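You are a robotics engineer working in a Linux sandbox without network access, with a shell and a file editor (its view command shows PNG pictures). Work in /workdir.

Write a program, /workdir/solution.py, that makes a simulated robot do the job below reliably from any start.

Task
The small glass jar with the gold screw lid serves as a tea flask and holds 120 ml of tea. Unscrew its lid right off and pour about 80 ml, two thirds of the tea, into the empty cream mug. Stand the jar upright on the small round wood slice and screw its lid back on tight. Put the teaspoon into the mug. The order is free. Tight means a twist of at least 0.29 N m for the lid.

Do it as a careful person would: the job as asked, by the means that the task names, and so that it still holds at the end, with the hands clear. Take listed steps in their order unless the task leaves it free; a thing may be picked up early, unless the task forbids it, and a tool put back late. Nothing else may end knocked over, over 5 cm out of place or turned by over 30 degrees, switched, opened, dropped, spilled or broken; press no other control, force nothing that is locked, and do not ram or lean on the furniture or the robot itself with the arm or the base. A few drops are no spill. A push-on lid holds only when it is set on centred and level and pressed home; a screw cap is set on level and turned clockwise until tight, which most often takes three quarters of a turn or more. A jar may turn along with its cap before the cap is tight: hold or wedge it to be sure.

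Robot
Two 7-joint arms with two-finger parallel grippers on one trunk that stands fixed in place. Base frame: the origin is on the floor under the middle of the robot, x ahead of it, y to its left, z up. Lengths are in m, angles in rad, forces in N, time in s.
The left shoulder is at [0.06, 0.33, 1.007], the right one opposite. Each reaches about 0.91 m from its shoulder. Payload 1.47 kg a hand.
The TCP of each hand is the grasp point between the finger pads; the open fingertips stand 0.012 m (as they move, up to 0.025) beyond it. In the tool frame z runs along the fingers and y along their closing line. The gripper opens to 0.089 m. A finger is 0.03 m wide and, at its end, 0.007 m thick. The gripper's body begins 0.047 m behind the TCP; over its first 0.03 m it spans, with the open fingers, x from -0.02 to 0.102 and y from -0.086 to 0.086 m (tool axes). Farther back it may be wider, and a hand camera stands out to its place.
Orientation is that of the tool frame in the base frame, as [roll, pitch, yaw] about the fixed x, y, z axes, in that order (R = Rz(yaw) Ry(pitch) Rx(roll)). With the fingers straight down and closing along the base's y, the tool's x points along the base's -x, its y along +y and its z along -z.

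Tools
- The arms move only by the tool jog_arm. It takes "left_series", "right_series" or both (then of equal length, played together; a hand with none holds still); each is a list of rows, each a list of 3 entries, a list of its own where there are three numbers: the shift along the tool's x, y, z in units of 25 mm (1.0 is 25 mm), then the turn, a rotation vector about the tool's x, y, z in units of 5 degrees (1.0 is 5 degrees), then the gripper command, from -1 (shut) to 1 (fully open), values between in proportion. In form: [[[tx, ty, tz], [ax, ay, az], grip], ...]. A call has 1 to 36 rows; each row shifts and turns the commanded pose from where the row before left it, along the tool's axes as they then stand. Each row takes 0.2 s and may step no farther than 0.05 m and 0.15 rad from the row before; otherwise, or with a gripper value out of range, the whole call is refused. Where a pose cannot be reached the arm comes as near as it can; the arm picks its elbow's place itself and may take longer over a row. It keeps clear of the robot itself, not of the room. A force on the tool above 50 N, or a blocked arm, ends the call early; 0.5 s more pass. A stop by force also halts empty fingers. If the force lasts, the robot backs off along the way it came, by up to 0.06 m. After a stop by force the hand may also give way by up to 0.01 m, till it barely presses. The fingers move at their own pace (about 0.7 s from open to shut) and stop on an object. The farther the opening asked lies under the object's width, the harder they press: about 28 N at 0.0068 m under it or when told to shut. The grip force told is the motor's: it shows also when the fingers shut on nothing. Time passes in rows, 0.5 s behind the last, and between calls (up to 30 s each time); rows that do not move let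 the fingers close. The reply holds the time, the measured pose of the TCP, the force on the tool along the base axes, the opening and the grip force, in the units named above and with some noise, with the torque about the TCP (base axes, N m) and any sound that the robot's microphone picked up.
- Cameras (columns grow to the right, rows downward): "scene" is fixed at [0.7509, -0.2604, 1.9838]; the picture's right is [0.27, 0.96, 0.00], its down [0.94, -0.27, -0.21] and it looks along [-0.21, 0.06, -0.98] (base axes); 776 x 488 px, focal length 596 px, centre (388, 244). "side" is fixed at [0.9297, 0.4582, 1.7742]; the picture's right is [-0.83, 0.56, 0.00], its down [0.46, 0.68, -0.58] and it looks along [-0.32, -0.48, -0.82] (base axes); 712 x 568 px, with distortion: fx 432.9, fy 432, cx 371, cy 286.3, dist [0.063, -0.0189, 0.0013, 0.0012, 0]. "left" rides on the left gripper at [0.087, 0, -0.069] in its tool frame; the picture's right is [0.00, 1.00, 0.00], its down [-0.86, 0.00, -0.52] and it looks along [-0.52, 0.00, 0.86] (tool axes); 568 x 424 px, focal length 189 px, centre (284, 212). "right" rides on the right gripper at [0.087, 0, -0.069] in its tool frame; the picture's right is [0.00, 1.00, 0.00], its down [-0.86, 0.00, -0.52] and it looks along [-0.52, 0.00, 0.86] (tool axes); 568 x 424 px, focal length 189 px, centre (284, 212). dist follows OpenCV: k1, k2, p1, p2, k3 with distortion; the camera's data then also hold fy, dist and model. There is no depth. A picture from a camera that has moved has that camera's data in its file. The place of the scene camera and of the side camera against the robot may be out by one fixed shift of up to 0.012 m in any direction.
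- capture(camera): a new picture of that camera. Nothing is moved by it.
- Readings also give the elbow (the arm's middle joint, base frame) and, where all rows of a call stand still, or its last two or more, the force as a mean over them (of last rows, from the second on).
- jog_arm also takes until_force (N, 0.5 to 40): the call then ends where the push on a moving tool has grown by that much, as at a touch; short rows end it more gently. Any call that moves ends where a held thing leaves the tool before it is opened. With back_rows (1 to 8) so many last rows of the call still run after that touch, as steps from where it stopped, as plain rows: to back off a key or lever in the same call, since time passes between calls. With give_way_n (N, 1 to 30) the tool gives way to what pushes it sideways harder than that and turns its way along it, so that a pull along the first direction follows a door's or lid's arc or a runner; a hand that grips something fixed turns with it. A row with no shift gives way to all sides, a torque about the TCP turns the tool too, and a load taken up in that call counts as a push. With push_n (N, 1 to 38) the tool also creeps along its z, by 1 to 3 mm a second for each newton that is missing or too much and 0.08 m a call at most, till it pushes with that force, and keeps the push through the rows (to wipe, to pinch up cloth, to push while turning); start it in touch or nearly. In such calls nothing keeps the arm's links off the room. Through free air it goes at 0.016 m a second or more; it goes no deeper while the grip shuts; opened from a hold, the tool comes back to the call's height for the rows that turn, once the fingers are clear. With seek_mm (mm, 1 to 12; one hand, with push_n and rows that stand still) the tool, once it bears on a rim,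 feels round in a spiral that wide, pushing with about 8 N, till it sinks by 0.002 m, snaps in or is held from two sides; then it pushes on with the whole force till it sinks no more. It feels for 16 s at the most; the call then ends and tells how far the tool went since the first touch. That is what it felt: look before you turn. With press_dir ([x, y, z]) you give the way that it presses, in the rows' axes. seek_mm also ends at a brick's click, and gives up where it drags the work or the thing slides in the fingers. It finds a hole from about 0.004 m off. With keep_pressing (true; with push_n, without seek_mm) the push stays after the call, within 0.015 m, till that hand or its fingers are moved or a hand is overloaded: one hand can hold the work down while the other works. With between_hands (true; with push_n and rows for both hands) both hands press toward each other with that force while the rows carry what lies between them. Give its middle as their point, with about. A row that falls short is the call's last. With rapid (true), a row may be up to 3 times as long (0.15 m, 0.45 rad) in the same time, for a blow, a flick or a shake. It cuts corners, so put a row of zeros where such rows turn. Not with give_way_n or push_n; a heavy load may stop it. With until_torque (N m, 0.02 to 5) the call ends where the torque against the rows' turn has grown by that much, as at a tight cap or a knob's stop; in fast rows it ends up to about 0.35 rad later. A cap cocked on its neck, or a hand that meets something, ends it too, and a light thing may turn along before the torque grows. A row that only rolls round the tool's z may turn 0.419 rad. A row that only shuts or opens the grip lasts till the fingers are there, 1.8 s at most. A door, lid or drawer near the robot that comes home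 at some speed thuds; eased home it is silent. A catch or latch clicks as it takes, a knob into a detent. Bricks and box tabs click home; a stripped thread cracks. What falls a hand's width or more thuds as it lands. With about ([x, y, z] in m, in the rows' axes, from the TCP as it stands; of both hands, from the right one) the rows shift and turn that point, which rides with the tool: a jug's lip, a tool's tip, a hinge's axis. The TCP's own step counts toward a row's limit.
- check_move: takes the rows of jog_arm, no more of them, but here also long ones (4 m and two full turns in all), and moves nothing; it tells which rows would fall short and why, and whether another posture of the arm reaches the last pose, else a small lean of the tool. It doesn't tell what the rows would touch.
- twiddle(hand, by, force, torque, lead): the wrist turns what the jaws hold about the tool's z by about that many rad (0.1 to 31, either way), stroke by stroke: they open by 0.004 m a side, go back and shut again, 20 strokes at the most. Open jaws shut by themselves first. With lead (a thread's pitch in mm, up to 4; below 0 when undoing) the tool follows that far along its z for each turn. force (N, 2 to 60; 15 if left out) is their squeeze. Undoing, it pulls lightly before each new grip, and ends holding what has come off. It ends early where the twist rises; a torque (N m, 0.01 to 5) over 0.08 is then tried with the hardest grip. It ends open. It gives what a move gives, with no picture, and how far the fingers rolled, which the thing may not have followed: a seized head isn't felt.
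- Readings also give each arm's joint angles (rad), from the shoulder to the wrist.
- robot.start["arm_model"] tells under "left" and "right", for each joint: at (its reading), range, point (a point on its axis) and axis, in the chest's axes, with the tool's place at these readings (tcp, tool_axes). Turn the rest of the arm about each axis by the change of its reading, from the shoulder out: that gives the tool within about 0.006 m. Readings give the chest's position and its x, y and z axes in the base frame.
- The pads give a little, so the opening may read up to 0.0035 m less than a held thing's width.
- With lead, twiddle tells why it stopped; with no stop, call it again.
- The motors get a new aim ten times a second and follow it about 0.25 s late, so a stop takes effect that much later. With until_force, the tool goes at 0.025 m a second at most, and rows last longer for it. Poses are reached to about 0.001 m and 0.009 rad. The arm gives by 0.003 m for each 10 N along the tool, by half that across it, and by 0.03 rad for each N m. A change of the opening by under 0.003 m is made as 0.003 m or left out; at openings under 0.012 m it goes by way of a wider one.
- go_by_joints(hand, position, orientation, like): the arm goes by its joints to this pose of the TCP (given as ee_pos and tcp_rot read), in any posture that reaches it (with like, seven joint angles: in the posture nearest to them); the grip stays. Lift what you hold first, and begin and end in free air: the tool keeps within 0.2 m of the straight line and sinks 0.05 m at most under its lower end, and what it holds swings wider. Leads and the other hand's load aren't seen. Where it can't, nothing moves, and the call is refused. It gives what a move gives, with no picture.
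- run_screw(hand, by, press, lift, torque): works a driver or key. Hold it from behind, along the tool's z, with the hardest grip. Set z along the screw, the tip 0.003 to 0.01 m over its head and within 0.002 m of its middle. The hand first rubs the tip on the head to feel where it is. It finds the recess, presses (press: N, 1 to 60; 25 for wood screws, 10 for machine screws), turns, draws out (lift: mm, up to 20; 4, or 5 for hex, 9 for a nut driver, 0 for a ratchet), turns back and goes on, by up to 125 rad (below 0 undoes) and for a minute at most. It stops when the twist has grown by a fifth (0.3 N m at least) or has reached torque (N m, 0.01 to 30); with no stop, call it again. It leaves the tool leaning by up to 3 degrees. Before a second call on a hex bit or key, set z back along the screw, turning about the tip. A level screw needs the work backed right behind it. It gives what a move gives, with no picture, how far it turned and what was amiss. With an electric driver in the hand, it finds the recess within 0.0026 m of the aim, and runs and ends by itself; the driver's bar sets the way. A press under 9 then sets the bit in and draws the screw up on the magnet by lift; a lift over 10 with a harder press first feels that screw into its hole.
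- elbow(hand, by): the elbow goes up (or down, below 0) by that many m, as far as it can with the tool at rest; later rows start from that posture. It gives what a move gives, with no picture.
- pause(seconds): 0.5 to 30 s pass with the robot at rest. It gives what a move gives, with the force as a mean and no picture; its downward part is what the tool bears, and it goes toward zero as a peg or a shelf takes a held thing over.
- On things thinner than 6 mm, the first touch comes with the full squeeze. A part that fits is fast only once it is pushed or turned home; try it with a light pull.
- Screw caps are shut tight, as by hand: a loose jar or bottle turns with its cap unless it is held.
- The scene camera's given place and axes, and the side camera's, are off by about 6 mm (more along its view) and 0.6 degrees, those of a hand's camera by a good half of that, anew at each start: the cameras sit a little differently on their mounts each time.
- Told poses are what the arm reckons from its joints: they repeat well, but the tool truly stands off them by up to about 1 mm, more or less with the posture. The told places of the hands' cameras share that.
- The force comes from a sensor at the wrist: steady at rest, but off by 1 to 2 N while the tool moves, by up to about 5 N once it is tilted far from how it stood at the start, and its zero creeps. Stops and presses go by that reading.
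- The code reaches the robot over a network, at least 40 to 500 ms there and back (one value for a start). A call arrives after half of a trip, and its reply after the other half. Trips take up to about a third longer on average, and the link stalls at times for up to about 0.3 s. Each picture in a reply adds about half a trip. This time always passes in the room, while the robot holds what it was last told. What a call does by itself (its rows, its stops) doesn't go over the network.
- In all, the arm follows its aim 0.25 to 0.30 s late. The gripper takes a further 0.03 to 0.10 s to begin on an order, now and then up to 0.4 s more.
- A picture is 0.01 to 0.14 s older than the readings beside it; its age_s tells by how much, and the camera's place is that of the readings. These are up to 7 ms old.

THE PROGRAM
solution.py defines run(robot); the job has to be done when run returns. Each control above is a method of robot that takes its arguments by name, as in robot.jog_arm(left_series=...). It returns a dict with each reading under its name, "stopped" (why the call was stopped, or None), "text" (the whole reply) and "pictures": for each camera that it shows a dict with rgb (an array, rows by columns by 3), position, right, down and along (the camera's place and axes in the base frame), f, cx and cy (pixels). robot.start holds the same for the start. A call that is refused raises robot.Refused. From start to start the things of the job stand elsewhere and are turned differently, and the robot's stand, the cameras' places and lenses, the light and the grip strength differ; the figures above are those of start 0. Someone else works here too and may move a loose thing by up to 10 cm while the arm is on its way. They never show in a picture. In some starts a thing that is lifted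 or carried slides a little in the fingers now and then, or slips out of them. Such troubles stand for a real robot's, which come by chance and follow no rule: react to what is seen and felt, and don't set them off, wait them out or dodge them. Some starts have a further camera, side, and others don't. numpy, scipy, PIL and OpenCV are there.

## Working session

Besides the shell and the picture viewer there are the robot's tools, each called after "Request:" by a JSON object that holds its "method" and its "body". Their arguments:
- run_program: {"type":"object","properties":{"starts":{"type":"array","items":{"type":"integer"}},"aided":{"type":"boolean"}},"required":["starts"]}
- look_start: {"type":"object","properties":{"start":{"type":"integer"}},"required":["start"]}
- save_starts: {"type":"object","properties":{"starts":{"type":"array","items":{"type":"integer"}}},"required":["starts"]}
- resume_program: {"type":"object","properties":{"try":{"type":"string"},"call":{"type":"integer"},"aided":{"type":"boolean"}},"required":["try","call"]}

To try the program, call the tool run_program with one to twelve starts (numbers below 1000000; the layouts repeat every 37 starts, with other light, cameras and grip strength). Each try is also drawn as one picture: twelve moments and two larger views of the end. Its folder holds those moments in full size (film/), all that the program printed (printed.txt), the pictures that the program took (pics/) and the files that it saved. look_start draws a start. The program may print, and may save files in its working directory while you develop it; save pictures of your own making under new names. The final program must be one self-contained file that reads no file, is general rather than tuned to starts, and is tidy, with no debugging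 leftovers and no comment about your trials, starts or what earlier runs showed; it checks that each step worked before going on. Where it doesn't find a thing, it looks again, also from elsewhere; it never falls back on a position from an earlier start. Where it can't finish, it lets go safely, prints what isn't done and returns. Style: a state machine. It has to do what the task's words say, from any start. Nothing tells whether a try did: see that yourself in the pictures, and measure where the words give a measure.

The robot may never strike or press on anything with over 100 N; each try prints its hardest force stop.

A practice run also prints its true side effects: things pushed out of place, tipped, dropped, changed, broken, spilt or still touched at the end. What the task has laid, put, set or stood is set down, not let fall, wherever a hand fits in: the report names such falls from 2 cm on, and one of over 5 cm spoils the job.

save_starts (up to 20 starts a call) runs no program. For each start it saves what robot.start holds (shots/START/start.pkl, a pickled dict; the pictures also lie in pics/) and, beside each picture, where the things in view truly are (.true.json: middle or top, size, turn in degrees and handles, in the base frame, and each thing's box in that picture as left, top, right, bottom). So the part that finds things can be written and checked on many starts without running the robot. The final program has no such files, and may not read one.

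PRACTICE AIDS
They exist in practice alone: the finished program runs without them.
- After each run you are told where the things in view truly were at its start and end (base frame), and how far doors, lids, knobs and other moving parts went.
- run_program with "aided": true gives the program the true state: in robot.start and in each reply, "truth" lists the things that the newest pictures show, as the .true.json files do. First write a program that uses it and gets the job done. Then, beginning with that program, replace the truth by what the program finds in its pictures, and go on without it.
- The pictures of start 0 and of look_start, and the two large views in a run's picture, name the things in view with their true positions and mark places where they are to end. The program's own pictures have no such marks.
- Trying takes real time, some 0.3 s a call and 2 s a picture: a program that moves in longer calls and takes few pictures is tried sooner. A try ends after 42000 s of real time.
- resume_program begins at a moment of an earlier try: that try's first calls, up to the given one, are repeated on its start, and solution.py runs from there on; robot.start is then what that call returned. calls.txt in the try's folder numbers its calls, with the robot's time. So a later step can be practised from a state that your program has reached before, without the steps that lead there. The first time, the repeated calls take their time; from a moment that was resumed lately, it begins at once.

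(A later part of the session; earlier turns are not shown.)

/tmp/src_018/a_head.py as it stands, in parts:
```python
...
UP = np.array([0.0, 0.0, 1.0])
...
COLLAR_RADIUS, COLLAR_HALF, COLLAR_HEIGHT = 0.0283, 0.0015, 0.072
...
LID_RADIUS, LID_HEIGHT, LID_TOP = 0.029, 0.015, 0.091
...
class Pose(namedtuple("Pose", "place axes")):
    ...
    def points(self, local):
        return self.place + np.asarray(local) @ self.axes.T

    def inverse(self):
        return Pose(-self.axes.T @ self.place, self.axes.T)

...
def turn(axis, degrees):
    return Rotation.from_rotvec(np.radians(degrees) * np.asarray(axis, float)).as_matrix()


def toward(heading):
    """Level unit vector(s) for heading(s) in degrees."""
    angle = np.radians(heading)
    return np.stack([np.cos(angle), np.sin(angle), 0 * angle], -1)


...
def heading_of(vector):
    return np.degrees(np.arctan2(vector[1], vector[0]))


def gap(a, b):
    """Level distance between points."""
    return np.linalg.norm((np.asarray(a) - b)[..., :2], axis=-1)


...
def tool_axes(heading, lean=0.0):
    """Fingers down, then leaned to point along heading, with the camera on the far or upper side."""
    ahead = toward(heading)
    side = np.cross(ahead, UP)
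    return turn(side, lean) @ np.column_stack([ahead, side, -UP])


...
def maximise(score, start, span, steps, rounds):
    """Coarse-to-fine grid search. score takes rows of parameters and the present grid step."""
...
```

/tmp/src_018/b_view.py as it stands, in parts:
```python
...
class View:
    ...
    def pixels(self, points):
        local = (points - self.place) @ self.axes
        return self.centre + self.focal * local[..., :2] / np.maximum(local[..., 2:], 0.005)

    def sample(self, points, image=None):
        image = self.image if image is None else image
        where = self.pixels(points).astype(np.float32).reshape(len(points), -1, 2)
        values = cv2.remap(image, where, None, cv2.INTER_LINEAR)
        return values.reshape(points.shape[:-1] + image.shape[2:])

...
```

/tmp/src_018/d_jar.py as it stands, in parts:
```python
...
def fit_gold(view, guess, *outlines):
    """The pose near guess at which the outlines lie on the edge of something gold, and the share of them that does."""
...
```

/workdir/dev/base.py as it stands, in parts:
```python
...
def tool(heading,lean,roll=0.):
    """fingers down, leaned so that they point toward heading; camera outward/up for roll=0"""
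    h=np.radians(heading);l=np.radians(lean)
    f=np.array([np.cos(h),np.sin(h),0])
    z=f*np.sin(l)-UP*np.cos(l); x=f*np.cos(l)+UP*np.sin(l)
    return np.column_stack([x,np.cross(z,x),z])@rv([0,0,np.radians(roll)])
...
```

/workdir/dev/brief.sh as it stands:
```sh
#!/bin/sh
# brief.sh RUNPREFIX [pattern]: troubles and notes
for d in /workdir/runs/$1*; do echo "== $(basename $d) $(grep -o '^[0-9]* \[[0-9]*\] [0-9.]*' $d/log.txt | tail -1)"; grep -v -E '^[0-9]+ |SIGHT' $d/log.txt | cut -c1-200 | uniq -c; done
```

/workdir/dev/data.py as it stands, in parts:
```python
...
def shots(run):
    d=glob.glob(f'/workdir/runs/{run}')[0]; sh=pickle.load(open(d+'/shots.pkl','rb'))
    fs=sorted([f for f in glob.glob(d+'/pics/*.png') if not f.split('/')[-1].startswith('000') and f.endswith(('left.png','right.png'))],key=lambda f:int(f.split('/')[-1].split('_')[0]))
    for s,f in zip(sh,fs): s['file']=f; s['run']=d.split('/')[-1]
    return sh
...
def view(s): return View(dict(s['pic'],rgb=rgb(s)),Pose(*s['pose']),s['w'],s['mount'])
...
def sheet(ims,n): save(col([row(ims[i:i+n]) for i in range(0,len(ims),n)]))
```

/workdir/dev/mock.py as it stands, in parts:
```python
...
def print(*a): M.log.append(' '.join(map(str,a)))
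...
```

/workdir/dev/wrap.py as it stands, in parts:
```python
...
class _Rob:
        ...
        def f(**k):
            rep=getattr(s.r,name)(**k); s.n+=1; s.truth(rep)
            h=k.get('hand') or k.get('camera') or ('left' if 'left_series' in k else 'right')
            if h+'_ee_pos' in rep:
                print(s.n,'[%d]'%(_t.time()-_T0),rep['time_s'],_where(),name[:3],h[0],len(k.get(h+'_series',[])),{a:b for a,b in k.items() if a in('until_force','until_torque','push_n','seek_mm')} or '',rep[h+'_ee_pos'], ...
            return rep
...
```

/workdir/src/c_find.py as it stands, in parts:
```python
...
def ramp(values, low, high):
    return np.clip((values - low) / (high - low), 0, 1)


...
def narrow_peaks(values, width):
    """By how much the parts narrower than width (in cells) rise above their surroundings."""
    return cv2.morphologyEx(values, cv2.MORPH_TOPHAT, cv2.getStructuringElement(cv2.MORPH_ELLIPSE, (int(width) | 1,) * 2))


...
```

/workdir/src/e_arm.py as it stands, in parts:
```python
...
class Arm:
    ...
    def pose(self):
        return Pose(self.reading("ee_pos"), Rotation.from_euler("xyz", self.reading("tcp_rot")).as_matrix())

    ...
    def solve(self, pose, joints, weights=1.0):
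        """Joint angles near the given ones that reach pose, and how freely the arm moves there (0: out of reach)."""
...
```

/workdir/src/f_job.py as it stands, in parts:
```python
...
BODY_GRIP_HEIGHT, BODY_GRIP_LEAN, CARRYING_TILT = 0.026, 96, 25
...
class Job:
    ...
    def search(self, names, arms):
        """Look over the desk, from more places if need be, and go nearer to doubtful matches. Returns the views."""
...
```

Request:
{"method": "run_program", "body": {"starts": [77,32,42,59,25,54,61,35], "aided": true}}

```text
start 77: the program ran to its end; ended at 307 s after 166 calls; force stops 0; side effects: none; picture: runs/019_start77/film.png
truly, at the start (base frame, m): button jar middle [0.804, -0.336, 0.794], turned 24.0 degrees; mug middle [0.828, -0.158, 0.797], turned 125.0 degrees; birch slice middle [0.67, -0.233, 0.754], turned -74.0 degrees; teaspoon middle [0.759, 0.122, 0.757], turned -179.0 degrees
truly, at the end (base frame, m): button jar middle [0.678, -0.221, 0.802], turned 57.0 degrees; mug middle [0.828, -0.158, 0.797], turned 125.0 degrees; birch slice middle [0.671, -0.233, 0.754], turned -74.0 degrees; teaspoon middle [0.858, -0.168, 0.82], turned -170.0 degrees; lid middle [0.678, -0.221, 0.842], turned 107.0 degrees; bead dish middle [0.755, -0.573, 0.77], turned -90.0 degrees; plywood plaque middle [0.88, 0.56, 0.752], turned -87.0 degrees
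truly, parts that move: planner back cover turns from 0 (shut) to 190 (open) degrees: 184.8 at the start, 184.8 to 184.8 on the way, 184.8 at the end; planner front cover turns from -2 (shut) to 190 (open) degrees: 184.8 at the start, 184.8 to 184.8 on the way, 184.8 at the end

start 32: the program ran to its end; ended at 227 s after 126 calls; force stops 0; side effects: none; picture: runs/019_start32/film.png
truly, at the start (base frame, m): button jar middle [0.71, -0.12, 0.794], turned 60.0 degrees; mug middle [0.831, 0.085, 0.797], turned 98.0 degrees; birch slice middle [0.869, -0.057, 0.754], turned 36.0 degrees; teaspoon middle [0.656, 0.219, 0.757], turned -75.0 degrees
truly, at the end (base frame, m): button jar middle [0.868, -0.055, 0.802], turned 29.0 degrees; mug middle [0.831, 0.085, 0.797], turned 98.0 degrees; birch slice middle [0.869, -0.057, 0.754], turned 36.0 degrees; teaspoon middle [0.851, 0.06, 0.819], turned 161.0 degrees; bead dish middle [0.807, -0.51, 0.77], turned -90.0 degrees; plywood plaque middle [0.88, 0.56, 0.752], turned -87.0 degrees
truly, parts that move: planner front cover turns from -2 (shut) to 190 (open) degrees: 184.8 at the start, 184.8 to 184.8 on the way, 184.8 at the end; planner back cover turns from 0 (shut) to 190 (open) degrees: 184.8 at the start, 184.8 to 184.8 on the way, 184.8 at the end

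start 42: the program ran to its end; ended at 390 s after 185 calls; force stops 0; side effects: none; picture: runs/019_start42/film.png
truly, at the start (base frame, m): button jar middle [0.761, -0.463, 0.794], turned -85.0 degrees; mug middle [0.839, -0.199, 0.797], turned -123.0 degrees; birch slice middle [0.75, -0.363, 0.754], turned -61.0 degrees; teaspoon middle [0.742, 0.174, 0.757], turned -18.0 degrees
truly, at the end (base frame, m): button jar middle [0.75, -0.364, 0.802], turned -76.0 degrees; mug middle [0.839, -0.199, 0.797], turned -123.0 degrees; birch slice middle [0.75, -0.363, 0.754], turned -61.0 degrees; teaspoon middle [0.872, -0.18, 0.822], turned -168.0 degrees; lid middle [0.75, -0.364, 0.842], turned -39.0 degrees; bead dish middle [0.755, -0.605, 0.77], turned -90.0 degrees; plywood plaque middle [0.88, 0.56, 0.752], turned -87.0 degrees
truly, parts that move: planner back cover turns from 0 (shut) to 190 (open) degrees: 184.8 at the start, 184.8 to 184.8 on the way, 184.8 at the end; planner front cover turns from -2 (shut) to 190 (open) degrees: 184.8 at the start, 184.8 to 184.8 on the way, 184.8 at the end

start 59: the program ran to its end; ended at 230 s after 127 calls; force stops 0; side effects: none; picture: runs/019_start59/film.png
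truly, at the start (base frame, m): button jar middle [0.81, -0.155, 0.794], turned 122.0 degrees; mug middle [0.838, 0.259, 0.797], turned 97.0 degrees; birch slice middle [0.674, 0.188, 0.754], turned -113.0 degrees; teaspoon middle [0.767, 0.409, 0.757], turned -62.0 degrees
truly, at the end (base frame, m): button jar middle [0.677, 0.188, 0.802], turned 134.0 degrees; mug middle [0.838, 0.259, 0.797], turned 97.0 degrees; birch slice middle [0.674, 0.188, 0.754], turned -113.0 degrees; teaspoon middle [0.861, 0.236, 0.821], turned 175.0 degrees; lid middle [0.677, 0.188, 0.842], turned -173.0 degrees; bead dish middle [0.755, -0.369, 0.77], turned -90.0 degrees; plywood plaque middle [0.88, 0.51, 0.752], turned -87.0 degrees; plywood gift tag middle [0.876, 0.615, 0.752], turned -109.0 degrees
truly, parts that move: planner front cover turns from -2 (shut) to 190 (open) degrees: 184.8 at the start, 184.8 to 184.8 on the way, 184.8 at the end; planner back cover turns from 0 (shut) to 190 (open) degrees: 184.8 at the start, 184.8 to 184.8 on the way, 184.8 at the end

start 25: the program ran to its end; ended at 231 s after 130 calls; force stops 0; side effects: none; picture: runs/019_start25/film.png
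truly, at the start (base frame, m): button jar middle [0.765, -0.16, 0.794], turned 167.0 degrees; mug middle [0.712, 0.038, 0.797], turned -19.0 degrees; birch slice middle [0.806, 0.264, 0.754], turned -90.0 degrees; teaspoon middle [0.724, 0.398, 0.757], turned -173.0 degrees
truly, at the end (base frame, m): button jar middle [0.806, 0.273, 0.802], turned 175.0 degrees; mug middle [0.712, 0.038, 0.797], turned -19.0 degrees; birch slice middle [0.806, 0.264, 0.754], turned -90.0 degrees; teaspoon middle [0.712, 0.036, 0.819], turned 156.0 degrees; bead dish middle [0.705, -0.311, 0.77], turned -90.0 degrees; lid middle [0.806, 0.273, 0.842], turned -138.0 degrees; plywood plaque middle [0.83, 0.61, 0.752], turned -87.0 degrees
truly, parts that move: planner back cover turns from 0 (shut) to 190 (open) degrees: 184.8 at the start, 184.8 to 184.8 on the way, 184.8 at the end; planner front cover turns from -2 (shut) to 190 (open) degrees: 184.8 at the start, 184.8 to 184.8 on the way, 184.8 at the end

start 54: the program ran to its end; ended at 311 s after 144 calls; force stops 0; side effects: none; picture: runs/019_start54/film.png
truly, at the start (base frame, m): button jar middle [0.765, 0.052, 0.794], turned -96.0 degrees; mug middle [0.745, 0.315, 0.797], turned -37.0 degrees; birch slice middle [0.798, 0.2, 0.754], turned -100.0 degrees; teaspoon middle [0.636, 0.428, 0.757], turned -98.0 degrees
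truly, at the end (base frame, m): button jar middle [0.8, 0.2, 0.802], turned -52.0 degrees; mug middle [0.745, 0.315, 0.797], turned -37.0 degrees; birch slice middle [0.798, 0.2, 0.754], turned -100.0 degrees; teaspoon middle [0.749, 0.326, 0.819], turned 179.0 degrees; bead dish middle [0.705, -0.363, 0.77], turned -90.0 degrees; lid middle [0.8, 0.2, 0.842], turned -7.0 degrees; plywood plaque middle [0.83, 0.61, 0.752], turned -87.0 degrees
truly, parts that move: planner front cover turns from -2 (shut) to 190 (open) degrees: 184.8 at the start, 184.8 to 184.8 on the way, 184.8 at the end; planner back cover turns from 0 (shut) to 190 (open) degrees: 184.8 at the start, 184.8 to 184.8 on the way, 184.8 at the end

start 61: the program ran to its end; ended at 300 s after 150 calls; force stops 0; side effects: none; picture: runs/019_start61/film.png
truly, at the start (base frame, m): button jar middle [0.7, -0.238, 0.794], turned -70.0 degrees; mug middle [0.805, -0.02, 0.797], turned -106.0 degrees; birch slice middle [0.681, -0.118, 0.754], turned 153.0 degrees; teaspoon middle [0.787, 0.216, 0.757], turned -160.0 degrees
truly, at the end (base frame, m): button jar middle [0.682, -0.119, 0.802], turned -82.0 degrees; mug middle [0.805, -0.02, 0.797], turned -106.0 degrees; birch slice middle [0.681, -0.118, 0.754], turned 153.0 degrees; teaspoon middle [0.827, -0.012, 0.819], turned 154.0 degrees; bead dish middle [0.768, -0.56, 0.77], turned -90.0 degrees; lid middle [0.682, -0.119, 0.842], turned -40.0 degrees; plywood plaque middle [0.83, 0.51, 0.752], turned -87.0 degrees; plywood gift tag middle [0.826, 0.615, 0.752], turned -109.0 degrees
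truly, parts that move: planner front cover turns from -2 (shut) to 190 (open) degrees: 184.8 at the start, 184.8 to 184.8 on the way, 184.8 at the end; planner back cover turns from 0 (shut) to 190 (open) degrees: 184.8 at the start, 184.8 to 184.8 on the way, 184.8 at the end

start 35: the program ran to its end; ended at 405 s after 219 calls; force stops 0; side effects: none; picture: runs/019_start35/film.png
truly, at the start (base frame, m): button jar middle [0.726, -0.194, 0.794], turned 90.0 degrees; mug middle [0.823, 0.015, 0.797], turned 67.0 degrees; birch slice middle [0.828, -0.325, 0.754], turned 62.0 degrees; teaspoon middle [0.75, 0.351, 0.757], turned 37.0 degrees; lid middle [0.726, -0.194, 0.834], turned 90.0 degrees
truly, at the end (base frame, m): button jar middle [0.829, -0.324, 0.802], turned 65.0 degrees; mug middle [0.823, 0.015, 0.797], turned 67.0 degrees; birch slice middle [0.828, -0.325, 0.754], turned 62.0 degrees; teaspoon middle [0.832, -0.009, 0.82], turned 164.0 degrees; bead dish middle [0.755, -0.526, 0.77], turned -90.0 degrees; lid middle [0.829, -0.324, 0.842], turned 101.0 degrees
truly, parts that move: planner front cover turns from -2 (shut) to 190 (open) degrees: 184.8 at the start, 184.8 to 184.8 on the way, 184.8 at the end; planner back cover turns from 0 (shut) to 190 (open) degrees: 184.8 at the start, 184.8 to 184.8 on the way, 184.8 at the end; top right pedestal drawer slides from 0 (shut) to 393 (open) mm: 0 at the start, 0 to 0 on the way, 0 at the end; top left pedestal drawer slides from 0 (shut) to 393 (open) mm: 0 at the start, 0 to 0 on the way, 0 at the end
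```

```bash
cd /workdir; dev/brief.sh 019; grep -h spoon_in_mug runs/019*/log.txt | awk '{printf $3" "}'; echo; grep -E 'tighten' runs/019_start32/log.txt | grep -v LOOK | sed -E 's/ q \[[^]]*\]//; s/STOP stopped in (row [0-9]+).*/\1/' | cut -c1-210 | tail -12
```

```text
== 019_start25 130 [943] 230.8
      1 The mug holds about 76 ml of the jar's 122 ml.
      1 The lid is on with a twist of 0.52 N m.
      1 LEFT IN JAR 57
      1 The job is done.
== 019_start32 126 [884] 226.8
      1 The mug holds about 87 ml of the jar's 121 ml.
      1 The lid is on with a twist of 0.54 N m.
      1 LEFT IN JAR 33
      1 The job is done.
== 019_start35 218 [1081] 405.3
      1 The mug holds about 80 ml of the jar's 122 ml.
      1 The lid is on with a twist of 0.55 N m.
      1 LEFT IN JAR 37
      1 Trouble in take_spoon: the left hand has missed the spoon
      1 Trouble in take_spoon: the spoon has slipped out of the left hand
      1 The job is done.
== 019_start42 185 [1186] 389.4
      1 The mug holds about 92 ml of the jar's 121 ml.
      1 The lid is on with a twist of 0.50 N m.
      1 LEFT IN JAR 26
      1 Not done: pouring two thirds of the tea into the mug.
== 019_start54 144 [970] 310.3
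      1 The mug holds about 78 ml of the jar's 121 ml.
      1 The lid is on with a twist of 0.51 N m.
      1 LEFT IN JAR 40
      1 The job is done.
== 019_start59 127 [974] 230.2
      1 The mug holds about 77 ml of the jar's 120 ml.
      1 The lid is on with a twist of 0.52 N m.
      1 LEFT IN JAR 40
      1 The job is done.
== 019_start61 150 [978] 299.6
      1 The mug holds about 89 ml of the jar's 121 ml.
      3 Trouble in set_lid_on: stopped in row 3 (left hand): it sank and bears again, or is held from two sides; the commanded pose is now the measured one
      1 The lid is on with a twist of 0.52 N m.
      1 LEFT IN JAR 32
      1 The job is done.
== 019_start77 166 [1051] 307.0
      1 The mug holds about 82 ml of the jar's 120 ml.
      1 The lid is on with a twist of 0.48 N m.
      1 LEFT IN JAR 48
      1 The job is done.
0.69 0.79 0.77 0.80 0.75 0.77 0.76 0.75 
67 [706] 122.2 tighten jog r 1  [0.6813, -0.1817, 1.0506] [3.117, -0.021, 2.953] F [0.2, 0.4, 0.1] T [-0.06, 0.03, -0.01] w 0.0889 0.0 
68 [708] 123.4 tighten jog r 3  [0.681, -0.1804, 1.0509] [3.14, 0.0, 2.946] F [0.0, 0.0, 0.1] T [0.0, -0.01, 0.0] w 0.0889 0.0 
   SIGHT gold tighten 2 fit 0.51 d [0.7, -0.0, -0.2] [1.2, -0.2] err [-0.3, 0.4, -0.5]
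70 [712] 125.1 tighten jog r 4  [0.6816, -0.1805, 1.0255] [3.122, -0.025, 2.946] F [-0.3, -0.1, 0.1] T [0.01, -0.05, -0.01] w 0.0889 0.0 
71 [715] 126.9 tighten jog r 1  [0.6817, -0.181, 1.0252] [3.122, -0.025, 2.946] F [-0.8, -1.2, 0.7] T [-0.1, -0.07, 0.0] w 0.0566 27.8 
72 [733] 136.3 tighten jog r 36 {'push_n': 5, 'until_torque': 0.15} [0.6821, -0.181, 1.0227] [-3.112, 0.0, 0.431] F [0.9, -0.3, 4.7] T [-0.17, -0.03, 0.06] w 0.0566 27.7 
73 [746] 142.6 tighten jog r 36 {'push_n': 5, 'until_torque': 0.15} [0.6819, -0.1824, 1.0218] [3.128, 0.026, -1.449] F [-0.2, 0.4, 2.0] T [-0.11, -0.08, -0.24] w 0.0566 27.8 row 28
74 [748] 143.6 tighten jog r 1  [0.6815, -0.1823, 1.0213] [3.126, 0.024, -1.503] F [-1.3, -0.6, 0.6] T [-0.09, -0.03, 0.32] w 0.0566 27.5 
75 [749] 144.4 tighten jog r 1  [0.6814, -0.1825, 1.0211] [3.124, 0.023, -1.569] F [-0.4, -0.3, 0.2] T [-0.06, 0.03, 0.38] w 0.0566 28.2 
76 [751] 145.2 tighten jog r 1  [0.6813, -0.1825, 1.021] [3.123, 0.023, -1.641] F [0.1, -0.1, -0.1] T [-0.06, 0.06, 0.46] w 0.0566 28.0 
77 [752] 146.0 tighten jog r 1  [0.6817, -0.1824, 1.0217] [3.121, 0.019, -1.704] F [-0.7, -0.2, 0.0] T [-0.07, 0.0, 0.54] w 0.0566 27.7 
78 [755] 147.6 tighten jog r 11 {'until_force': 7} [0.6821, -0.1825, 1.0284] [3.124, 0.018, -1.703] F [0.0, -0.4, -2.8] T [0.0, 0.03, 0.26] w 0.0566 27.3 row 6
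```

```bash
cd /workdir; cat > dev/pours.py <<'E'
import glob,re,sys
for d in sorted(sum([glob.glob(f'/workdir/runs/{p}*') for p in sys.argv[1:]],[])):
    L=open(d+'/log.txt').read().split('\n'); o=[]; tp=0
    for l in L:
        m=re.match(r'\d+ \[\d+\] ([\d.]+) (\w+) \w+ (\w) (\d+)',l)
        if m:
            if m[2]=='pour' and int(m[4])>20: o.append('%s %srows %.1fs q%s'%(m[3],m[4],float(m[1])-tp,re.search(r'q (\[.*?\])',l)[1].replace(' ','')))
            tp=float(m[1])
        if 'LOOK pour' in l: o.append(re.search(r'jar .*? (t\d+)',l)[1])
        if 'gold pour' in l: o.append('d'+re.search(r'\] (\[.*?\])',l)[1].replace(' ',''))
        if 'holds about' in l: o.append('MUG '+'/'.join(re.findall(r'\d+',l)))
        if 'LEFT IN' in l: o.append('left'+l[11:])
    print(d.split('/')[-1],*o)
E
python3 dev/pours.py 018 019; for r in 77 25; do grep -E 'take_back|stand_jar' runs/019_start$r/log.txt | grep -E 'LOOK|SIGHT|until|w 0.05' | sed -E 's/ q \[[^]]*\]//; s/STOP stopped in (row [0-9]+).*/\1/; s/teaspoon.*//' | cut -c1-190; done
```

```text
018_start0 t49 d[-0.1,0.0] l 27rows 6.4s q[0.38,0.52,-0.0,1.97,-0.13,-0.16,0.12] t57 d[-0.2,-0.1] MUG 75/122 left 44
018_start38 t50 d[0.2,-0.3] l 27rows 6.4s q[-0.08,0.55,-0.02,1.91,-0.31,-0.13,0.29] t57 d[-0.7,-0.1] MUG 76/120 left 43
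018_start40 t50 d[0.5,-0.4] r 27rows 6.4s q[0.13,0.66,0.06,1.71,-0.23,-0.0,0.18] t57 d[-0.8,0.3] MUG 79/121 left 41
018_start41 t50 d[1.1,-0.3] l 27rows 7.4s q[0.51,0.21,-0.3,2.47,-0.31,-0.33,0.3] t57 d[-0.6,0.4] MUG 77/120 left 41
018_start48 t51 d[-0.0,0.0] r 27rows 6.4s q[0.45,0.45,-0.02,2.04,-0.12,-0.1,0.11] t58 d[0.8,-0.3] MUG 83/118 left 32
018_start53 t50 d[0.5,0.2] l 27rows 6.6s q[0.22,0.31,-0.18,2.29,-0.36,-0.25,0.36] t57 d[-1.1,-0.0] MUG 78/119 left 37
018_start63 t51 d[1.9,-0.5] l 27rows 6.5s q[0.56,0.13,-0.38,2.59,-0.22,-0.37,0.19] t57 d[-0.6,-0.5] MUG 76/121 left 43
018_start69 left 47
019_start25 t51 d[0.9,-0.7] r 27rows 6.4s q[0.57,0.51,-0.04,2.0,0.01,-0.16,0.01] t57 d[0.2,-0.1] MUG 76/122 left 57
019_start32 t50 d[-1.4,0.7] l 27rows 7.1s q[-0.09,0.82,0.41,1.5,-0.85,0.12,0.12] t59 d[1.5,-0.8] MUG 87/121 left 33
019_start35 t50 d[-0.6,0.3] l 27rows 6.8s q[0.01,0.84,0.42,1.44,-0.84,0.18,0.12] t58 d[0.6,-0.3] MUG 80/122 left 37
019_start42 t53 d[-0.7,-0.1] r 27rows 7.4s q[-0.2,0.75,0.34,1.59,-0.84,0.08,0.18] t61 d[0.4,1.3] MUG 92/121 left 26
019_start54 t49 d[-0.1,0.1] l 27rows 7.2s q[0.08,0.34,-0.15,2.24,-0.39,-0.23,0.36] t57 d[0.2,-0.4] MUG 78/121 left 40
019_start59 t48 d[-1.5,0.3] l 27rows 6.3s q[0.05,0.63,0.05,1.74,-0.22,0.0,0.18] t57 d[-0.6,-0.2] MUG 77/120 left 40
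019_start61 t51 d[-1.4,-1.3] r 27rows 6.8s q[0.03,0.8,0.37,1.51,-0.77,0.12,0.06] t60 d[2.0,1.3] MUG 89/121 left 32
019_start77 t51 d[0.6,-0.5] r 27rows 6.4s q[-0.18,0.73,0.3,1.63,-0.94,-0.02,0.3] t58 d[0.8,0.2] MUG 82/120 left 48
97 LOOK take_back right button jar [0.681, 0.181, 0.973] t4 y27.0 lid [0.684, 0.183, 1.013] t4 y77.0 
   SIGHT gold take_back 2 fit 0.45 d [5.1, -0.3, -3.9] [10.2, -0.7] err [-2.4, -1.3, -2.3]
101 [892] 190.5 take_back jog l 1  [0.6778, 0.1868, 1.0316] [3.131, -0.607, -1.197] F [-2.9, 1.1, -2.9] T [-0.43, -0.08, 0.01] w 0.0588 27.9 
104 [899] 194.2 take_back jog l 3  [0.6776, 0.1872, 1.0862] [3.133, -0.607, -1.197] F [-0.4, 0.9, -5.7] T [-0.43, -0.16, 0.03] w 0.0588 27.6 
105 [901] 195.0 take_back jog l 1  [0.6789, 0.1871, 1.0855] [3.133, -0.609, -1.199] F [-0.5, 1.0, -5.6] T [-0.42, -0.16, 0.03] w 0.0588 28.0 
106 LOOK take_back right button jar [0.684, 0.181, 1.031] t6 y27.0 lid [0.681, 0.178, 1.07] t6 y77.0 
   SIGHT gold take_back 2 fit 0.31 d [5.2, -2.5, 3.3] [-6.4, -0.5] err [4.5, 3.2, 1.5]
107 [904] 196.5 take_back jog l 3  [0.6782, 0.1858, 1.0313] [3.134, -0.609, -1.199] F [-0.7, 0.9, -5.6] T [-0.41, -0.18, 0.05] w 0.0588 28.1 
111 [921] 205.8 stand_jar jog l 15  [0.5928, -0.1612, 0.9922] [3.142, -0.613, -0.742] F [-0.3, 0.7, -6.0] T [-0.33, -0.27, -0.02] w 0.0588 27.3 
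112 LOOK stand_jar left button jar [0.599, -0.164, 0.938] t7 y54.0 lid [0.597, -0.168, 0.978] t7 y103.0 
   SIGHT stand_jar slice fit 0.91 [0.671, -0.231] err [1.4, 2.3]
113 [928] 208.6 stand_jar jog l 9  [0.6666, -0.2251, 0.8851] [-3.141, -0.611, -0.744] F [-0.3, 0.8, -5.5] T [-0.31, -0.25, -0.04] w 0.0588 27.8 
114 [930] 209.4 stand_jar jog l 1  [0.6662, -0.2264, 0.8849] [-3.141, -0.611, -0.744] F [-0.2, 0.9, -5.8] T [-0.34, -0.26, -0.03] w 0.0588 27.9 
115 LOOK stand_jar left button jar [0.673, -0.229, 0.83] t7 y54.0 lid [0.671, -0.234, 0.87] t7 y103.0 
   SIGHT stand_jar slice fit 0.29 [0.827, -0.178] err [156.9, 54.9]
116 [938] 213.5 stand_jar jog l 23 {'until_force': 4} [0.6674, -0.2273, 0.8591] [3.142, -0.614, -0.742] F [0.3, 0.7, -4.0] T [-0.44, -0.31, -0.04] w 0.0588 27.1 row 17
121 LOOK stand_jar left button jar [0.675, -0.225, 0.802] t0 y54.0 lid [0.675, -0.225, 0.842] t0 y104.0 
   SIGHT stand_jar jar fit 0.85 [0.675, -0.224] err [0.4, 0.9]
   SIGHT stand_jar slice fit 0.50 [0.825, -0.173] err [154.8, 59.7]
86 LOOK take_back right button jar [0.68, 0.179, 0.97] t7 y122.0 lid [0.684, 0.183, 1.009] t7 y169.0 
   SIGHT gold take_back 2 fit 0.46 d [4.8, -0.1, -6.9] [13.8, 0.8] err [-2.4, -2.5, -2.4]
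92 [835] 166.5 take_back jog l 1  [0.6788, 0.1826, 1.0305] [3.138, -0.347, -0.993] F [-2.7, -0.4, 1.4] T [-0.02, 0.08, -0.02] w 0.0581 27.6 
95 [841] 170.2 take_back jog l 3  [0.6792, 0.1831, 1.0845] [3.138, -0.349, -0.993] F [0.2, 0.1, -1.9] T [-0.02, 0.03, -0.02] w 0.0581 28.4 
96 LOOK take_back right button jar [0.685, 0.183, 1.029] t6 y122.0 lid [0.682, 0.18, 1.069] t6 y170.0 
   SIGHT gold take_back 2 fit 0.38 d [3.8, -0.9, 0.3] [-5.7, -1.0] err [0.9, 1.5, 0.5]
97 [846] 171.9 take_back jog l 3  [0.6796, 0.1828, 1.0307] [3.141, -0.349, -0.993] F [0.0, 0.1, -1.7] T [0.0, 0.02, -0.01] w 0.0581 27.3 
101 [861] 179.8 stand_jar jog l 8  [0.7025, 0.2727, 0.9907] [-3.138, -0.347, -0.087] F [0.5, -0.1, -2.0] T [0.02, 0.06, 0.0] w 0.0581 27.7 
102 LOOK stand_jar left button jar [0.707, 0.277, 0.935] t6 y174.0 lid [0.707, 0.273, 0.975] t6 y-138.0 
   SIGHT stand_jar slice fit 0.95 [0.806, 0.263] err [-0.0, -0.7]
103 [866] 182.5 stand_jar jog l 9  [0.8025, 0.2628, 0.8854] [-3.14, -0.356, -0.089] F [0.5, -0.1, -1.1] T [0.02, 0.09, 0.0] w 0.0581 28.3 
104 [868] 183.4 stand_jar jog l 1  [0.8014, 0.2641, 0.883] [3.134, -0.344, -0.086] F [0.6, -0.2, -2.1] T [0.03, 0.07, 0.01] w 0.0581 28.2 
105 LOOK stand_jar left button jar [0.805, 0.268, 0.827] t6 y174.0 lid [0.806, 0.264, 0.867] t6 y-139.0 
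   SIGHT stand_jar slice fit -0.00 [0.617, 0.074] err [-189.1, -189.8]
106 [876] 187.3 stand_jar jog l 23 {'until_force': 4} [0.8032, 0.2639, 0.86] [-3.14, -0.345, -0.089] F [0.4, -0.1, 0.0] T [0.02, 0.02, 0.02] w 0.0581 27.2 row 15
111 LOOK stand_jar left button jar [0.806, 0.273, 0.802] t0 y175.0 lid [0.806, 0.273, 0.842] t0 y-138.0 
   SIGHT stand_jar jar fit 0.88 [0.806, 0.272] err [-0.0, -1.0]
   SIGHT stand_jar slice fit 0.00 [0.666, 0.081] err [-140.1, -182.8]
```

```bash
cd /workdir; cat > dev/evt.py <<'E'
exec(open('/workdir/dev/data.py').read())
NOM=Pose(np.array([0,0,BODY_GRIP_HEIGHT]),tool_axes(0,BODY_GRIP_LEAN)).inverse()
def held(runs):
    for d in sorted(sum([glob.glob(f'/workdir/runs/{p}*') for p in runs],[])):
        sh=shots(d.split('/')[-1]); h=[s['hand'] for s in sh if s['state']=='hand_over']
        if h: yield d.split('/')[-1],[s for s in sh if s['hand']==h[-1] and s['jih'] and 0.06<s['w']<0.071]
def pitch(p): d=NOM.inverse()@p; return np.degrees(d.axes[0,2])
def tilt(s,p): return np.degrees(np.arccos((Pose(*s['pose'])@p).axes[2,2]))
if __name__=='__main__':
  for r,S in held(sys.argv[1:]):
    o=[]
    for i,s in enumerate(S):
        v=view(s); on=(i==0 or s['state'] in('tighten','take_back'))
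        p=v.tool.inverse()@fit_gold(v,v.tool@Pose(*s['jih']),*([collar_outline,lid_outline] if on else [collar_outline]))[0]
        t=s['truth']['button jar']['tilt']; c=(NOM.inverse()@p).points(UP*0.072)*1000
        o.append('%s%.1f(%.1f)'%(s['state'][0],pitch(p),c[0])+('[%.1f]'%(t-tilt(s,NOM)) if t>30 else '[t%d]'%t))
    print(r[:3],r[9:],*o)
E
python3 dev/evt.py 018 019
```

```text
018 0 u0.8(0.4)[t0] u0.6(0.2)[t0] a1.9(0.1)[0.6] p1.8(0.2)[0.8] p1.6(0.2)[0.8] s-3.9(-2.3)[t4] t-5.3(-1.9)[t1] t-4.9(-2.2)[t1]
018 38 u0.2(0.3)[t0] u-0.5(-0.5)[t0] a1.5(-0.5)[0.5] p1.8(-0.6)[0.9] p1.0(-0.3)[0.7] s-0.4(-0.8)[t1] t-2.3(0.2)[t1] t-1.4(-0.6)[t1]
018 40 u-0.1(0.4)[t1] u0.1(-0.5)[t0] a0.2(-0.5)[-0.2] p0.6(-0.6)[-0.6] p-0.2(-0.3)[-0.3] s-1.7(-1.1)[t1] t-4.4(-2.2)[t1] t-5.7(-3.1)[t4]
018 41 u0.0(1.4)[t0] u-0.2(0.1)[t0] a0.2(-0.3)[-0.1] p1.3(-0.5)[-0.7] p0.6(-0.6)[0.1] s-0.1(0.0)[t1] t-3.0(-0.0)[t0] t-3.7(-0.9)[t3]
018 48 u-0.5(-0.1)[t1] u-0.0(-1.6)[t0] a-0.0(-1.4)[0.0] p-0.1(-1.4)[-0.1] p0.7(-1.6)[-0.3] s-0.7(-1.4)[t1] t-3.3(-1.4)[t0] t-4.0(-2.5)[t3]
018 53 u0.0(1.6)[t0] u-0.7(0.8)[t1] a0.8(0.7)[0.6] p1.3(0.4)[0.0] p0.2(0.7)[0.0] s-0.3(0.8)[t1] t-3.4(1.4)[t1] t-3.7(-0.4)[t2]
018 63 u0.4(1.4)[t1] u0.6(1.2)[t1] a-0.1(-0.3)[0.6] p1.8(0.8)[0.7] p1.2(0.2)[0.9] s-0.3(0.7)[t1] t-3.1(1.2)[t0] t-1.7(0.5)[t2]
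018 69 u0.7(1.1)[t0] u-0.6(0.4)[t0] s-0.1(0.4)[t1] t0.1(0.5)[t0] t0.3(1.2)[t0]
019 25 u1.5(-0.5)[t0] u-3.5(-2.3)[t0] a1.1(-0.8)[0.5] p2.0(-0.4)[1.4] p2.2(0.4)[1.2] s-4.1(-1.1)[t1] t2.6(0.8)[t5] t9.8(2.2)[t7]
019 32 u-0.5(-0.8)[t1] u-1.2(-1.6)[t0] a-0.4(-1.8)[-0.3] p-1.8(-2.6)[-0.9] p-0.3(-1.9)[-0.7] s-0.8(-1.5)[t1] t0.4(-1.0)[t1] t0.1(-0.0)[t1]
019 35 u1.0(-0.6)[t0] u0.8(-1.4)[t0] a-2.7(-3.1)[-3.5] p-3.3(-3.2)[-2.7] p-2.7(-3.1)[-3.4] s-3.2(-3.0)[t1] t-5.1(-3.3)[t1] t-7.0(-4.2)[t3]
019 42 u1.3(0.2)[t1] u-3.9(-2.3)[t1] a-2.1(-1.6)[0.2] p-2.7(-2.5)[0.3] p-2.3(-1.1)[0.2] s-5.4(-1.9)[t1] t-4.8(-1.0)[t4] t-5.0(-1.0)[t1]
019 54 u0.6(0.3)[t0] u0.6(-0.5)[t0] a1.1(-0.7)[0.5] p1.0(-0.6)[-0.1] p1.2(-0.7)[0.4] s0.1(-0.6)[t1] t-2.0(0.2)[t1] t-1.7(-0.8)[t2]
019 59 u0.8(0.7)[t1] u1.2(0.1)[t0] a1.8(-0.3)[1.0] p0.2(1.3)[-0.8] p-0.3(1.7)[-0.8] s-1.8(1.9)[t1] t-5.0(0.9)[t1] t-5.0(0.5)[t3]
019 61 u-0.5(1.4)[t1] u-1.3(0.0)[t1] a-1.3(0.3)[-0.4] p-2.6(-0.1)[-0.7] p-0.6(0.6)[-0.8] s-0.6(0.4)[t1] s-0.2(0.7)[t1] s0.1(0.9)[t1] s-1.5(0.4)[t1] t-3.8(-0.8)[t1] t-3.7(-1.2)[t3]
019 77 u0.9(1.0)[t0] u-0.9(-0.8)[t1] a-0.4(0.3)[-0.3] p0.2(0.6)[-0.2] p0.9(0.5)[0.1] s0.2(-0.1)[t1] t4.0(1.8)[t2] t10.4(3.6)[t4]
```

```bash
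cd /workdir; cat > /tmp/v.py <<'E'
__name__='x'
exec(open('/workdir/dev/evt.py').read())
ims=[]
for r,S in held(['019_start25','019_start42','019_start59']):
    for i in (0,1,3,len(S)-1):
        s=S[i]; v=view(s); on=(i==0 or s['state'] in('tighten','take_back')); O=[collar_outline,lid_outline] if on else [collar_outline]
        p=fit_gold(v,v.tool@Pose(*s['jih']),*O)[0]
        im=cv2.resize(rgb(s)[70:300,170:400],None,fx=1.6,fy=1.6,interpolation=cv2.INTER_CUBIC)
        for o in O:
            for u in v.pixels(p.points(o(p.inverse().points(v.place))[0])): cv2.circle(im,tuple(((u-[170,70]+0.5)*1.6).astype(int)),1,(0,255,255),-1)
        ims.append(lab(im,'%s %s %.1f'%(r[9:],s['state'],pitch(v.tool.inverse()@p))))
sheet(ims,4)
E
python3 /tmp/v.py
```

```text
(no output)
```

View /tmp/m.png

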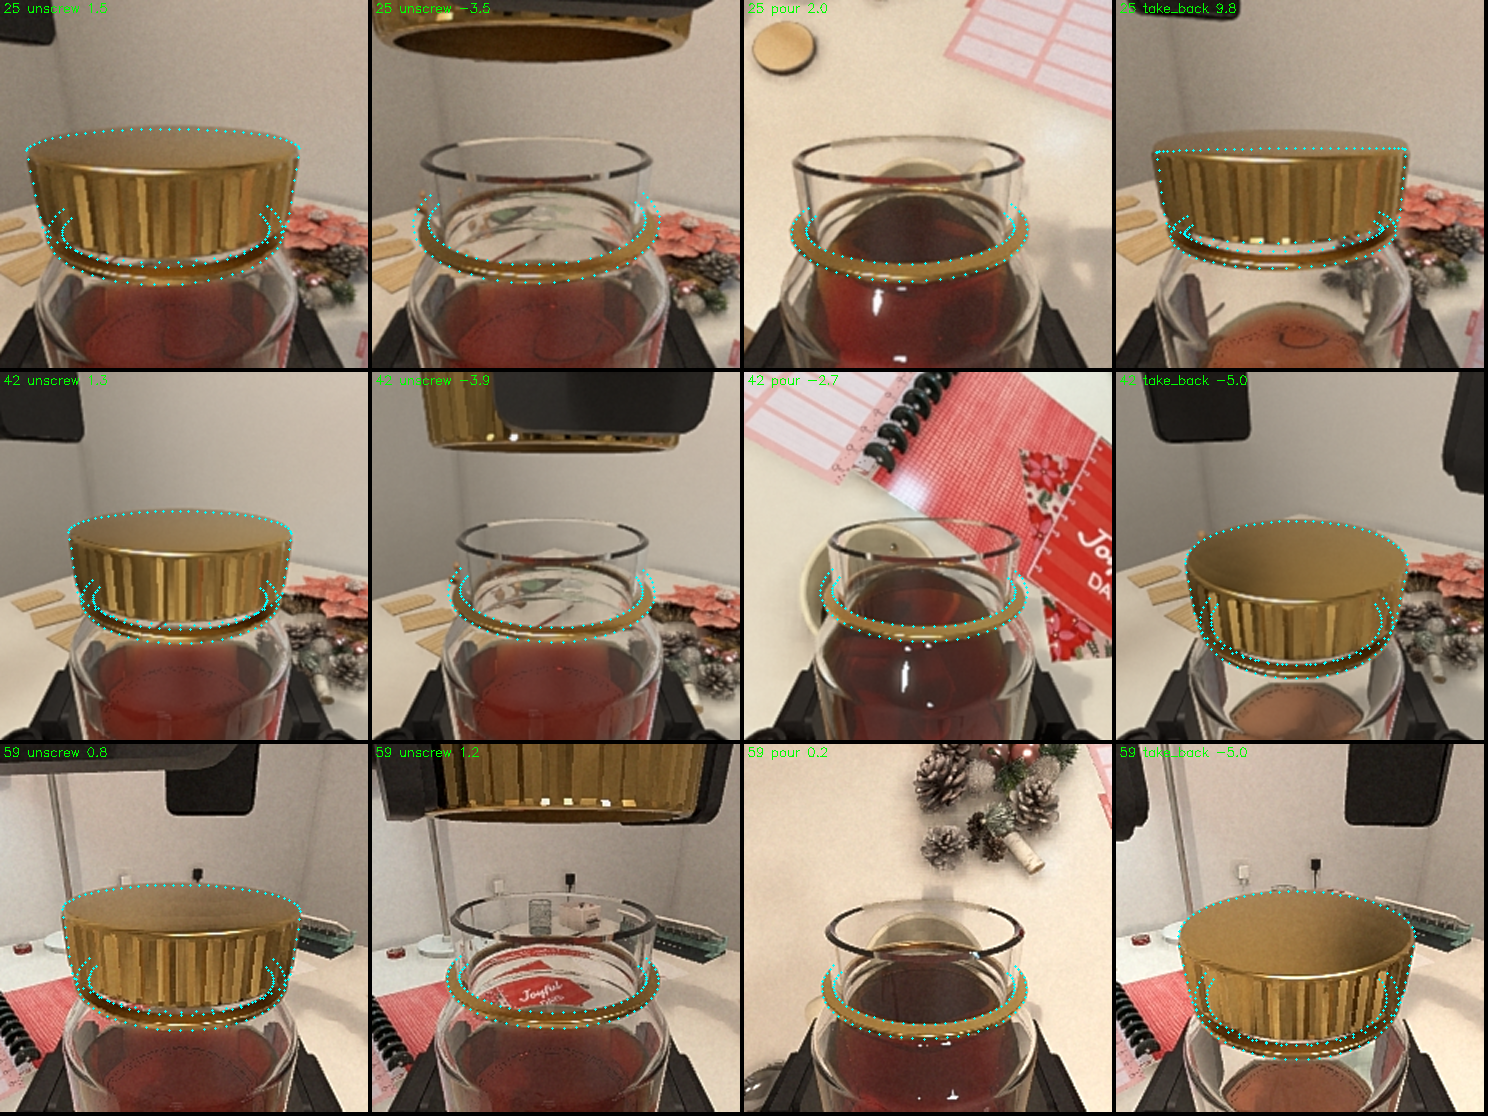

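```bash
cd /workdir; cat > dev/fit2.py <<'E'
PAR=dict(r=0.0241,h=0.0872,t=0.0009,w=9,lo=0.03,hi=0.4,st=0.02,g0=0.02,g1=0.5,top=1,arc=100)
def ring_outline(eye, radius, height, half, arc):
    radial = toward(heading_of(eye) + np.arange(-arc, arc + 1, 5))
    core = radius * radial + UP * height
    across = np.cross(core - eye, np.cross(UP, radial))
    outward = np.vstack([across, -across]) / np.tile(np.linalg.norm(across, axis=1), 2)[:, None]
    return np.vstack([core, core]) + half * outward, outward
def collar2(eye): return (*ring_outline(eye,COLLAR_RADIUS-COLLAR_HALF,COLLAR_HEIGHT,COLLAR_HALF,PAR['arc']),0)
def mouth2(eye): return (*ring_outline(eye,PAR['r'],PAR['h'],PAR['t'],175),1)
def lid2(eye):
    radial = toward(np.arange(0, 360, 6))
    flanks = toward(heading_of(eye) + np.degrees(np.arccos(min(LID_RADIUS / gap(eye, 0), 1))) * np.repeat([-1, 1], 6))
    points = [LID_RADIUS * flanks + np.outer(LID_TOP - np.tile(np.linspace(0.1, 0.9, 6), 2) * LID_HEIGHT, UP)]
    outward = [flanks]
    for face, height in ((UP, LID_TOP), (-UP, LID_TOP - LID_HEIGHT)):
        rim = LID_RADIUS * radial + UP * height
        to_side, to_face = ((eye - rim) * radial).sum(1), (eye - rim) @ face
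        normal = np.abs(to_face)[:, None] * radial + np.outer(np.abs(to_side), face)
        points.append(rim[to_side * to_face < 0])
        outward.append((normal / np.hypot(to_side, to_face)[:, None])[to_side * to_face < 0])
        if PAR['top'] and face[2]>0:
            k=(to_side>0.01)&(to_face>0); points.append(rim[k]-UP*0.001); outward.append(np.tile(UP,(k.sum(),1)))
    return np.vstack(points), np.vstack(outward),0
def fit2(view, guess, *outlines):
    y=view.image[..., 2] - np.maximum(view.image[..., 1] - 0.25, 0)
    gold = ramp(y, PAR['g0'], PAR['g1'])
    if PAR.get('sq'): gold=gold*(2-gold)
    dark = ramp(narrow_peaks(-view.image[...,0],PAR['w']*view.focal/189),PAR['lo'],PAR['hi'])
    image=np.dstack([gold,dark])
    def outline_at(pose):
        P=[o(pose.inverse().points(view.place)) for o in outlines]
        return np.vstack([p[0] for p in P]),np.vstack([p[1] for p in P]),np.vstack([np.tile(np.eye(2)[p[2]],(len(p[0]),1)) for p in P])
    def contrast(pose, places, depth):
        inner, outer = (view.sample(pose.points(places + way * outward), image) for way in (-depth, depth))
        return ((inner - outer)*kind).sum(-1)
    points, outward,kind = outline_at(guess)
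    shift, _ = maximise(lambda shifts, _: contrast(guess, points + shifts[:, None], PAR.get('cd',0.0015)).sum(1), [0, 0, 0], [0.018] * 3, 19, 1)
    pivot, lever, stiffness, change = UP * COLLAR_HEIGHT, 0.03, PAR['st'], np.r_[shift, 0, 0]
    for reach in PAR.get('reach',(0.004, 0.003, 0.003, 0.002, 0.002, 0.001, 0.001, 0.001)):
        rotation = Rotation.from_rotvec(np.r_[change[3:] / lever, 0]).as_matrix()
        found = guess @ Pose(pivot + change[:3] - rotation @ pivot, rotation)
        points, outward,kind = outline_at(found)
        offsets = np.linspace(-reach, reach, 21)
        profiles = contrast(found, points + offsets[:, None, None] * outward, 0.0005)
        miss = offsets[profiles.argmax(0)]
        weight = ramp(profiles.max(0), 0.08, 0.25) / (1 + (2.5 * miss / reach) ** 4)
        slopes = np.hstack([outward, np.cross(points - pivot, outward)[:, :2] / lever])
        change = change + np.linalg.solve(slopes.T * weight @ slopes + stiffness * np.eye(5), slopes.T * weight @ miss - stiffness * change)
    return found, weight.mean()
E
cat > /tmp/e.py <<'E'
__name__='x'
exec(open('/workdir/dev/evt.py').read()); exec(open('/workdir/dev/fit2.py').read())
D=[(r,s,view(s)) for r,S in held(['018','019']) for s in S if s['state'] in('approach_mug','pour')]
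rng=np.random.default_rng(0)
def pert(k): 
    R=turn([0,1,0],k*rng.uniform(-8,8)); g=UP*0.026; return NOM@Pose(g-R@g+k*rng.uniform(-0.006,0.006,3)*[1,0,1],R)
def test(O,k=0,**kw):
    old=dict(PAR); PAR.update(kw); E=[];F=[]
    for r,s,v in D:
        p,f=fit2(v,v.tool@pert(k),*O); E.append(tilt(s,v.tool.inverse()@p)-s['truth']['button jar']['tilt']); F.append(f)
    PAR.clear(); PAR.update(old); E=np.array(E)
    print(len(O),k,kw,'mean %.2f sd %.2f range %.1f %.1f fit %.2f min %.2f'%(E.mean(),E.std(),E.min(),E.max(),np.mean(F),min(F)))
test([collar2],g0=0.1,g1=0.45)
test([collar2,mouth2],g0=0.1,g1=0.45)
test([collar2,mouth2],1,g0=0.1,g1=0.45)
test([collar2,mouth2])
test([collar2,mouth2],sq=1)
test([collar2,mouth2],arc=80)
for h in(0.0865,0.088): test([collar2,mouth2],h=h)
for r in(0.0236,0.0246): test([collar2,mouth2],r=r)
for t in(0.0006,0.0012): test([collar2,mouth2],t=t)
E
time python3 /tmp/e.py
```

```text
1 0 {'g0': 0.1, 'g1': 0.45} mean 0.29 sd 0.87 range -2.4 1.8 fit 0.67 min 0.55
2 0 {'g0': 0.1, 'g1': 0.45} mean -0.44 sd 0.35 range -1.0 0.5 fit 0.64 min 0.52
2 1 {'g0': 0.1, 'g1': 0.45} mean -0.10 sd 1.21 range -1.0 5.0 fit 0.62 min 0.38
2 0 {} mean -0.41 sd 0.36 range -1.0 0.5 fit 0.65 min 0.54
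2 0 {'sq': 1} mean -0.36 sd 0.37 range -0.9 0.6 fit 0.63 min 0.51
2 0 {'arc': 80} mean -0.40 sd 0.36 range -1.0 0.5 fit 0.69 min 0.57
2 0 {'h': 0.0865} mean -0.33 sd 0.40 range -1.1 0.7 fit 0.62 min 0.52
2 0 {'h': 0.088} mean -0.34 sd 0.38 range -1.1 0.6 fit 0.60 min 0.50
2 0 {'r': 0.0236} mean -0.76 sd 0.43 range -1.5 0.6 fit 0.59 min 0.48
2 0 {'r': 0.0246} mean 0.03 sd 0.41 range -0.9 1.1 fit 0.62 min 0.53
2 0 {'t': 0.0006} mean -0.35 sd 0.33 range -1.1 0.4 fit 0.65 min 0.56
2 0 {'t': 0.0012} mean -0.20 sd 0.61 range -1.6 0.9 fit 0.52 min 0.44
real	2m2.215s
user	1m46.393s
sys	0m20.237s
```

```bash
cd /workdir; cat > /tmp/e2.py <<'E'
__name__='x'
exec(open('/workdir/dev/evt.py').read()); exec(open('/workdir/dev/fit2.py').read().replace('[0.018] * 3, 19','[0.012] * 3, 13'))
D=[(r,s,view(s)) for r,S in held(['018','019']) for i,s in enumerate(S) if i==0 or s['state']=='take_back']
def pitched(a): R=turn([0,1,0],a); g=UP*0.072; return Pose(g-R@g,R)
def truepitch(s):
    T=s['truth']; d=np.array(T['lid']['centre'])-T['button jar']['centre']; d[2]=0
    ax=UP+np.tan(np.radians(T['button jar']['tilt']))*d/(np.linalg.norm(d)+1e-9)
    return np.degrees(((Pose(*s['pose'])@NOM).axes.T@ax)[0])
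def test(O,P=(0,),**kw):
    old=dict(PAR); PAR.update(kw); E=[];F=[]
    for r,s,v in D:
        p,f=max((fit2(v,v.tool@NOM@pitched(a),*O) for a in P),key=lambda x:x[1]); E.append(pitch(v.tool.inverse()@p)-truepitch(s)); F.append(f)
    PAR.clear(); PAR.update(old); E=np.array(E)
    print(len(O),P,kw,'mean %.2f sd %.2f fit %.2f min %.2f'%(E.mean(),E.std(),np.mean(F),min(F)),E[1::2].round(0).astype(int))
print(np.round([truepitch(s) for r,s,v in D][1::2]))
O=[collar2,lid2]
test(O,g0=0.1,g1=0.45,top=0)
test(O,top=0)
test(O,top=0,sq=1)
test(O,top=1)
test(O,top=1,sq=1)
test(O,(-6,0,6),top=1,sq=1)
test(O,(-6,0,6),top=0,sq=1)
test(O,(-6,0,6),top=1,sq=1,arc=70)
test(O,(-6,0,6),top=1,sq=1,arc=70,g0=-0.05)
E
time python3 /tmp/e2.py
```

```text
[-5. -2. -5. -3. -3. -2. -2. -0.  3. -1. -6. -6. -2. -5. -4.  4.]
2 (0,) {'g0': 0.1, 'g1': 0.45, 'top': 0} mean 0.62 sd 1.73 fit 0.55 min 0.46 [ 0  0  0 -1 -1 -1  0  0  8  1 -1  1  0  0  0  5]
2 (0,) {'top': 0} mean -0.16 sd 0.55 fit 0.58 min 0.51 [-1  0 -1 -1 -1 -1  0  0  1  0 -1  0  0  0  0  0]
2 (0,) {'top': 0, 'sq': 1} mean -0.04 sd 0.61 fit 0.57 min 0.48 [ 0  0 -1 -1 -1 -1  0  0  1  1 -1  1  0  0  0  0]
2 (0,) {'top': 1} mean 0.74 sd 0.56 fit 0.51 min 0.42 [0 1 0 1 0 0 1 1 2 1 0 2 1 1 1 1]
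2 (0,) {'top': 1, 'sq': 1} mean 0.50 sd 0.63 fit 0.51 min 0.44 [ 0  1  0  0  0 -1  0  1  1  2  0  2  1  0  1  1]
2 (-6, 0, 6) {'top': 1, 'sq': 1} mean 0.37 sd 0.65 fit 0.52 min 0.44 [ 0  1  0  0  0 -1  0  1  1  1  0  1  1  0  1  1]
2 (-6, 0, 6) {'top': 0, 'sq': 1} mean -0.05 sd 0.61 fit 0.57 min 0.48 [ 0  0 -1 -1 -1 -1  0  0  1  1 -1  1  0  0  0  0]
2 (-6, 0, 6) {'top': 1, 'sq': 1, 'arc': 70} mean 0.24 sd 0.69 fit 0.59 min 0.50 [ 0  0  0  0 -1 -1  0  1  1  1 -1  1  0  0  0  1]
2 (-6, 0, 6) {'top': 1, 'sq': 1, 'arc': 70, 'g0': -0.05} mean 0.24 sd 0.72 fit 0.57 min 0.50 [ 0  1  0  0  0 -1  0  1  1  1 -1  1  0  0  0  1]
real	0m33.433s
user	0m29.621s
sys	0m5.086s
```

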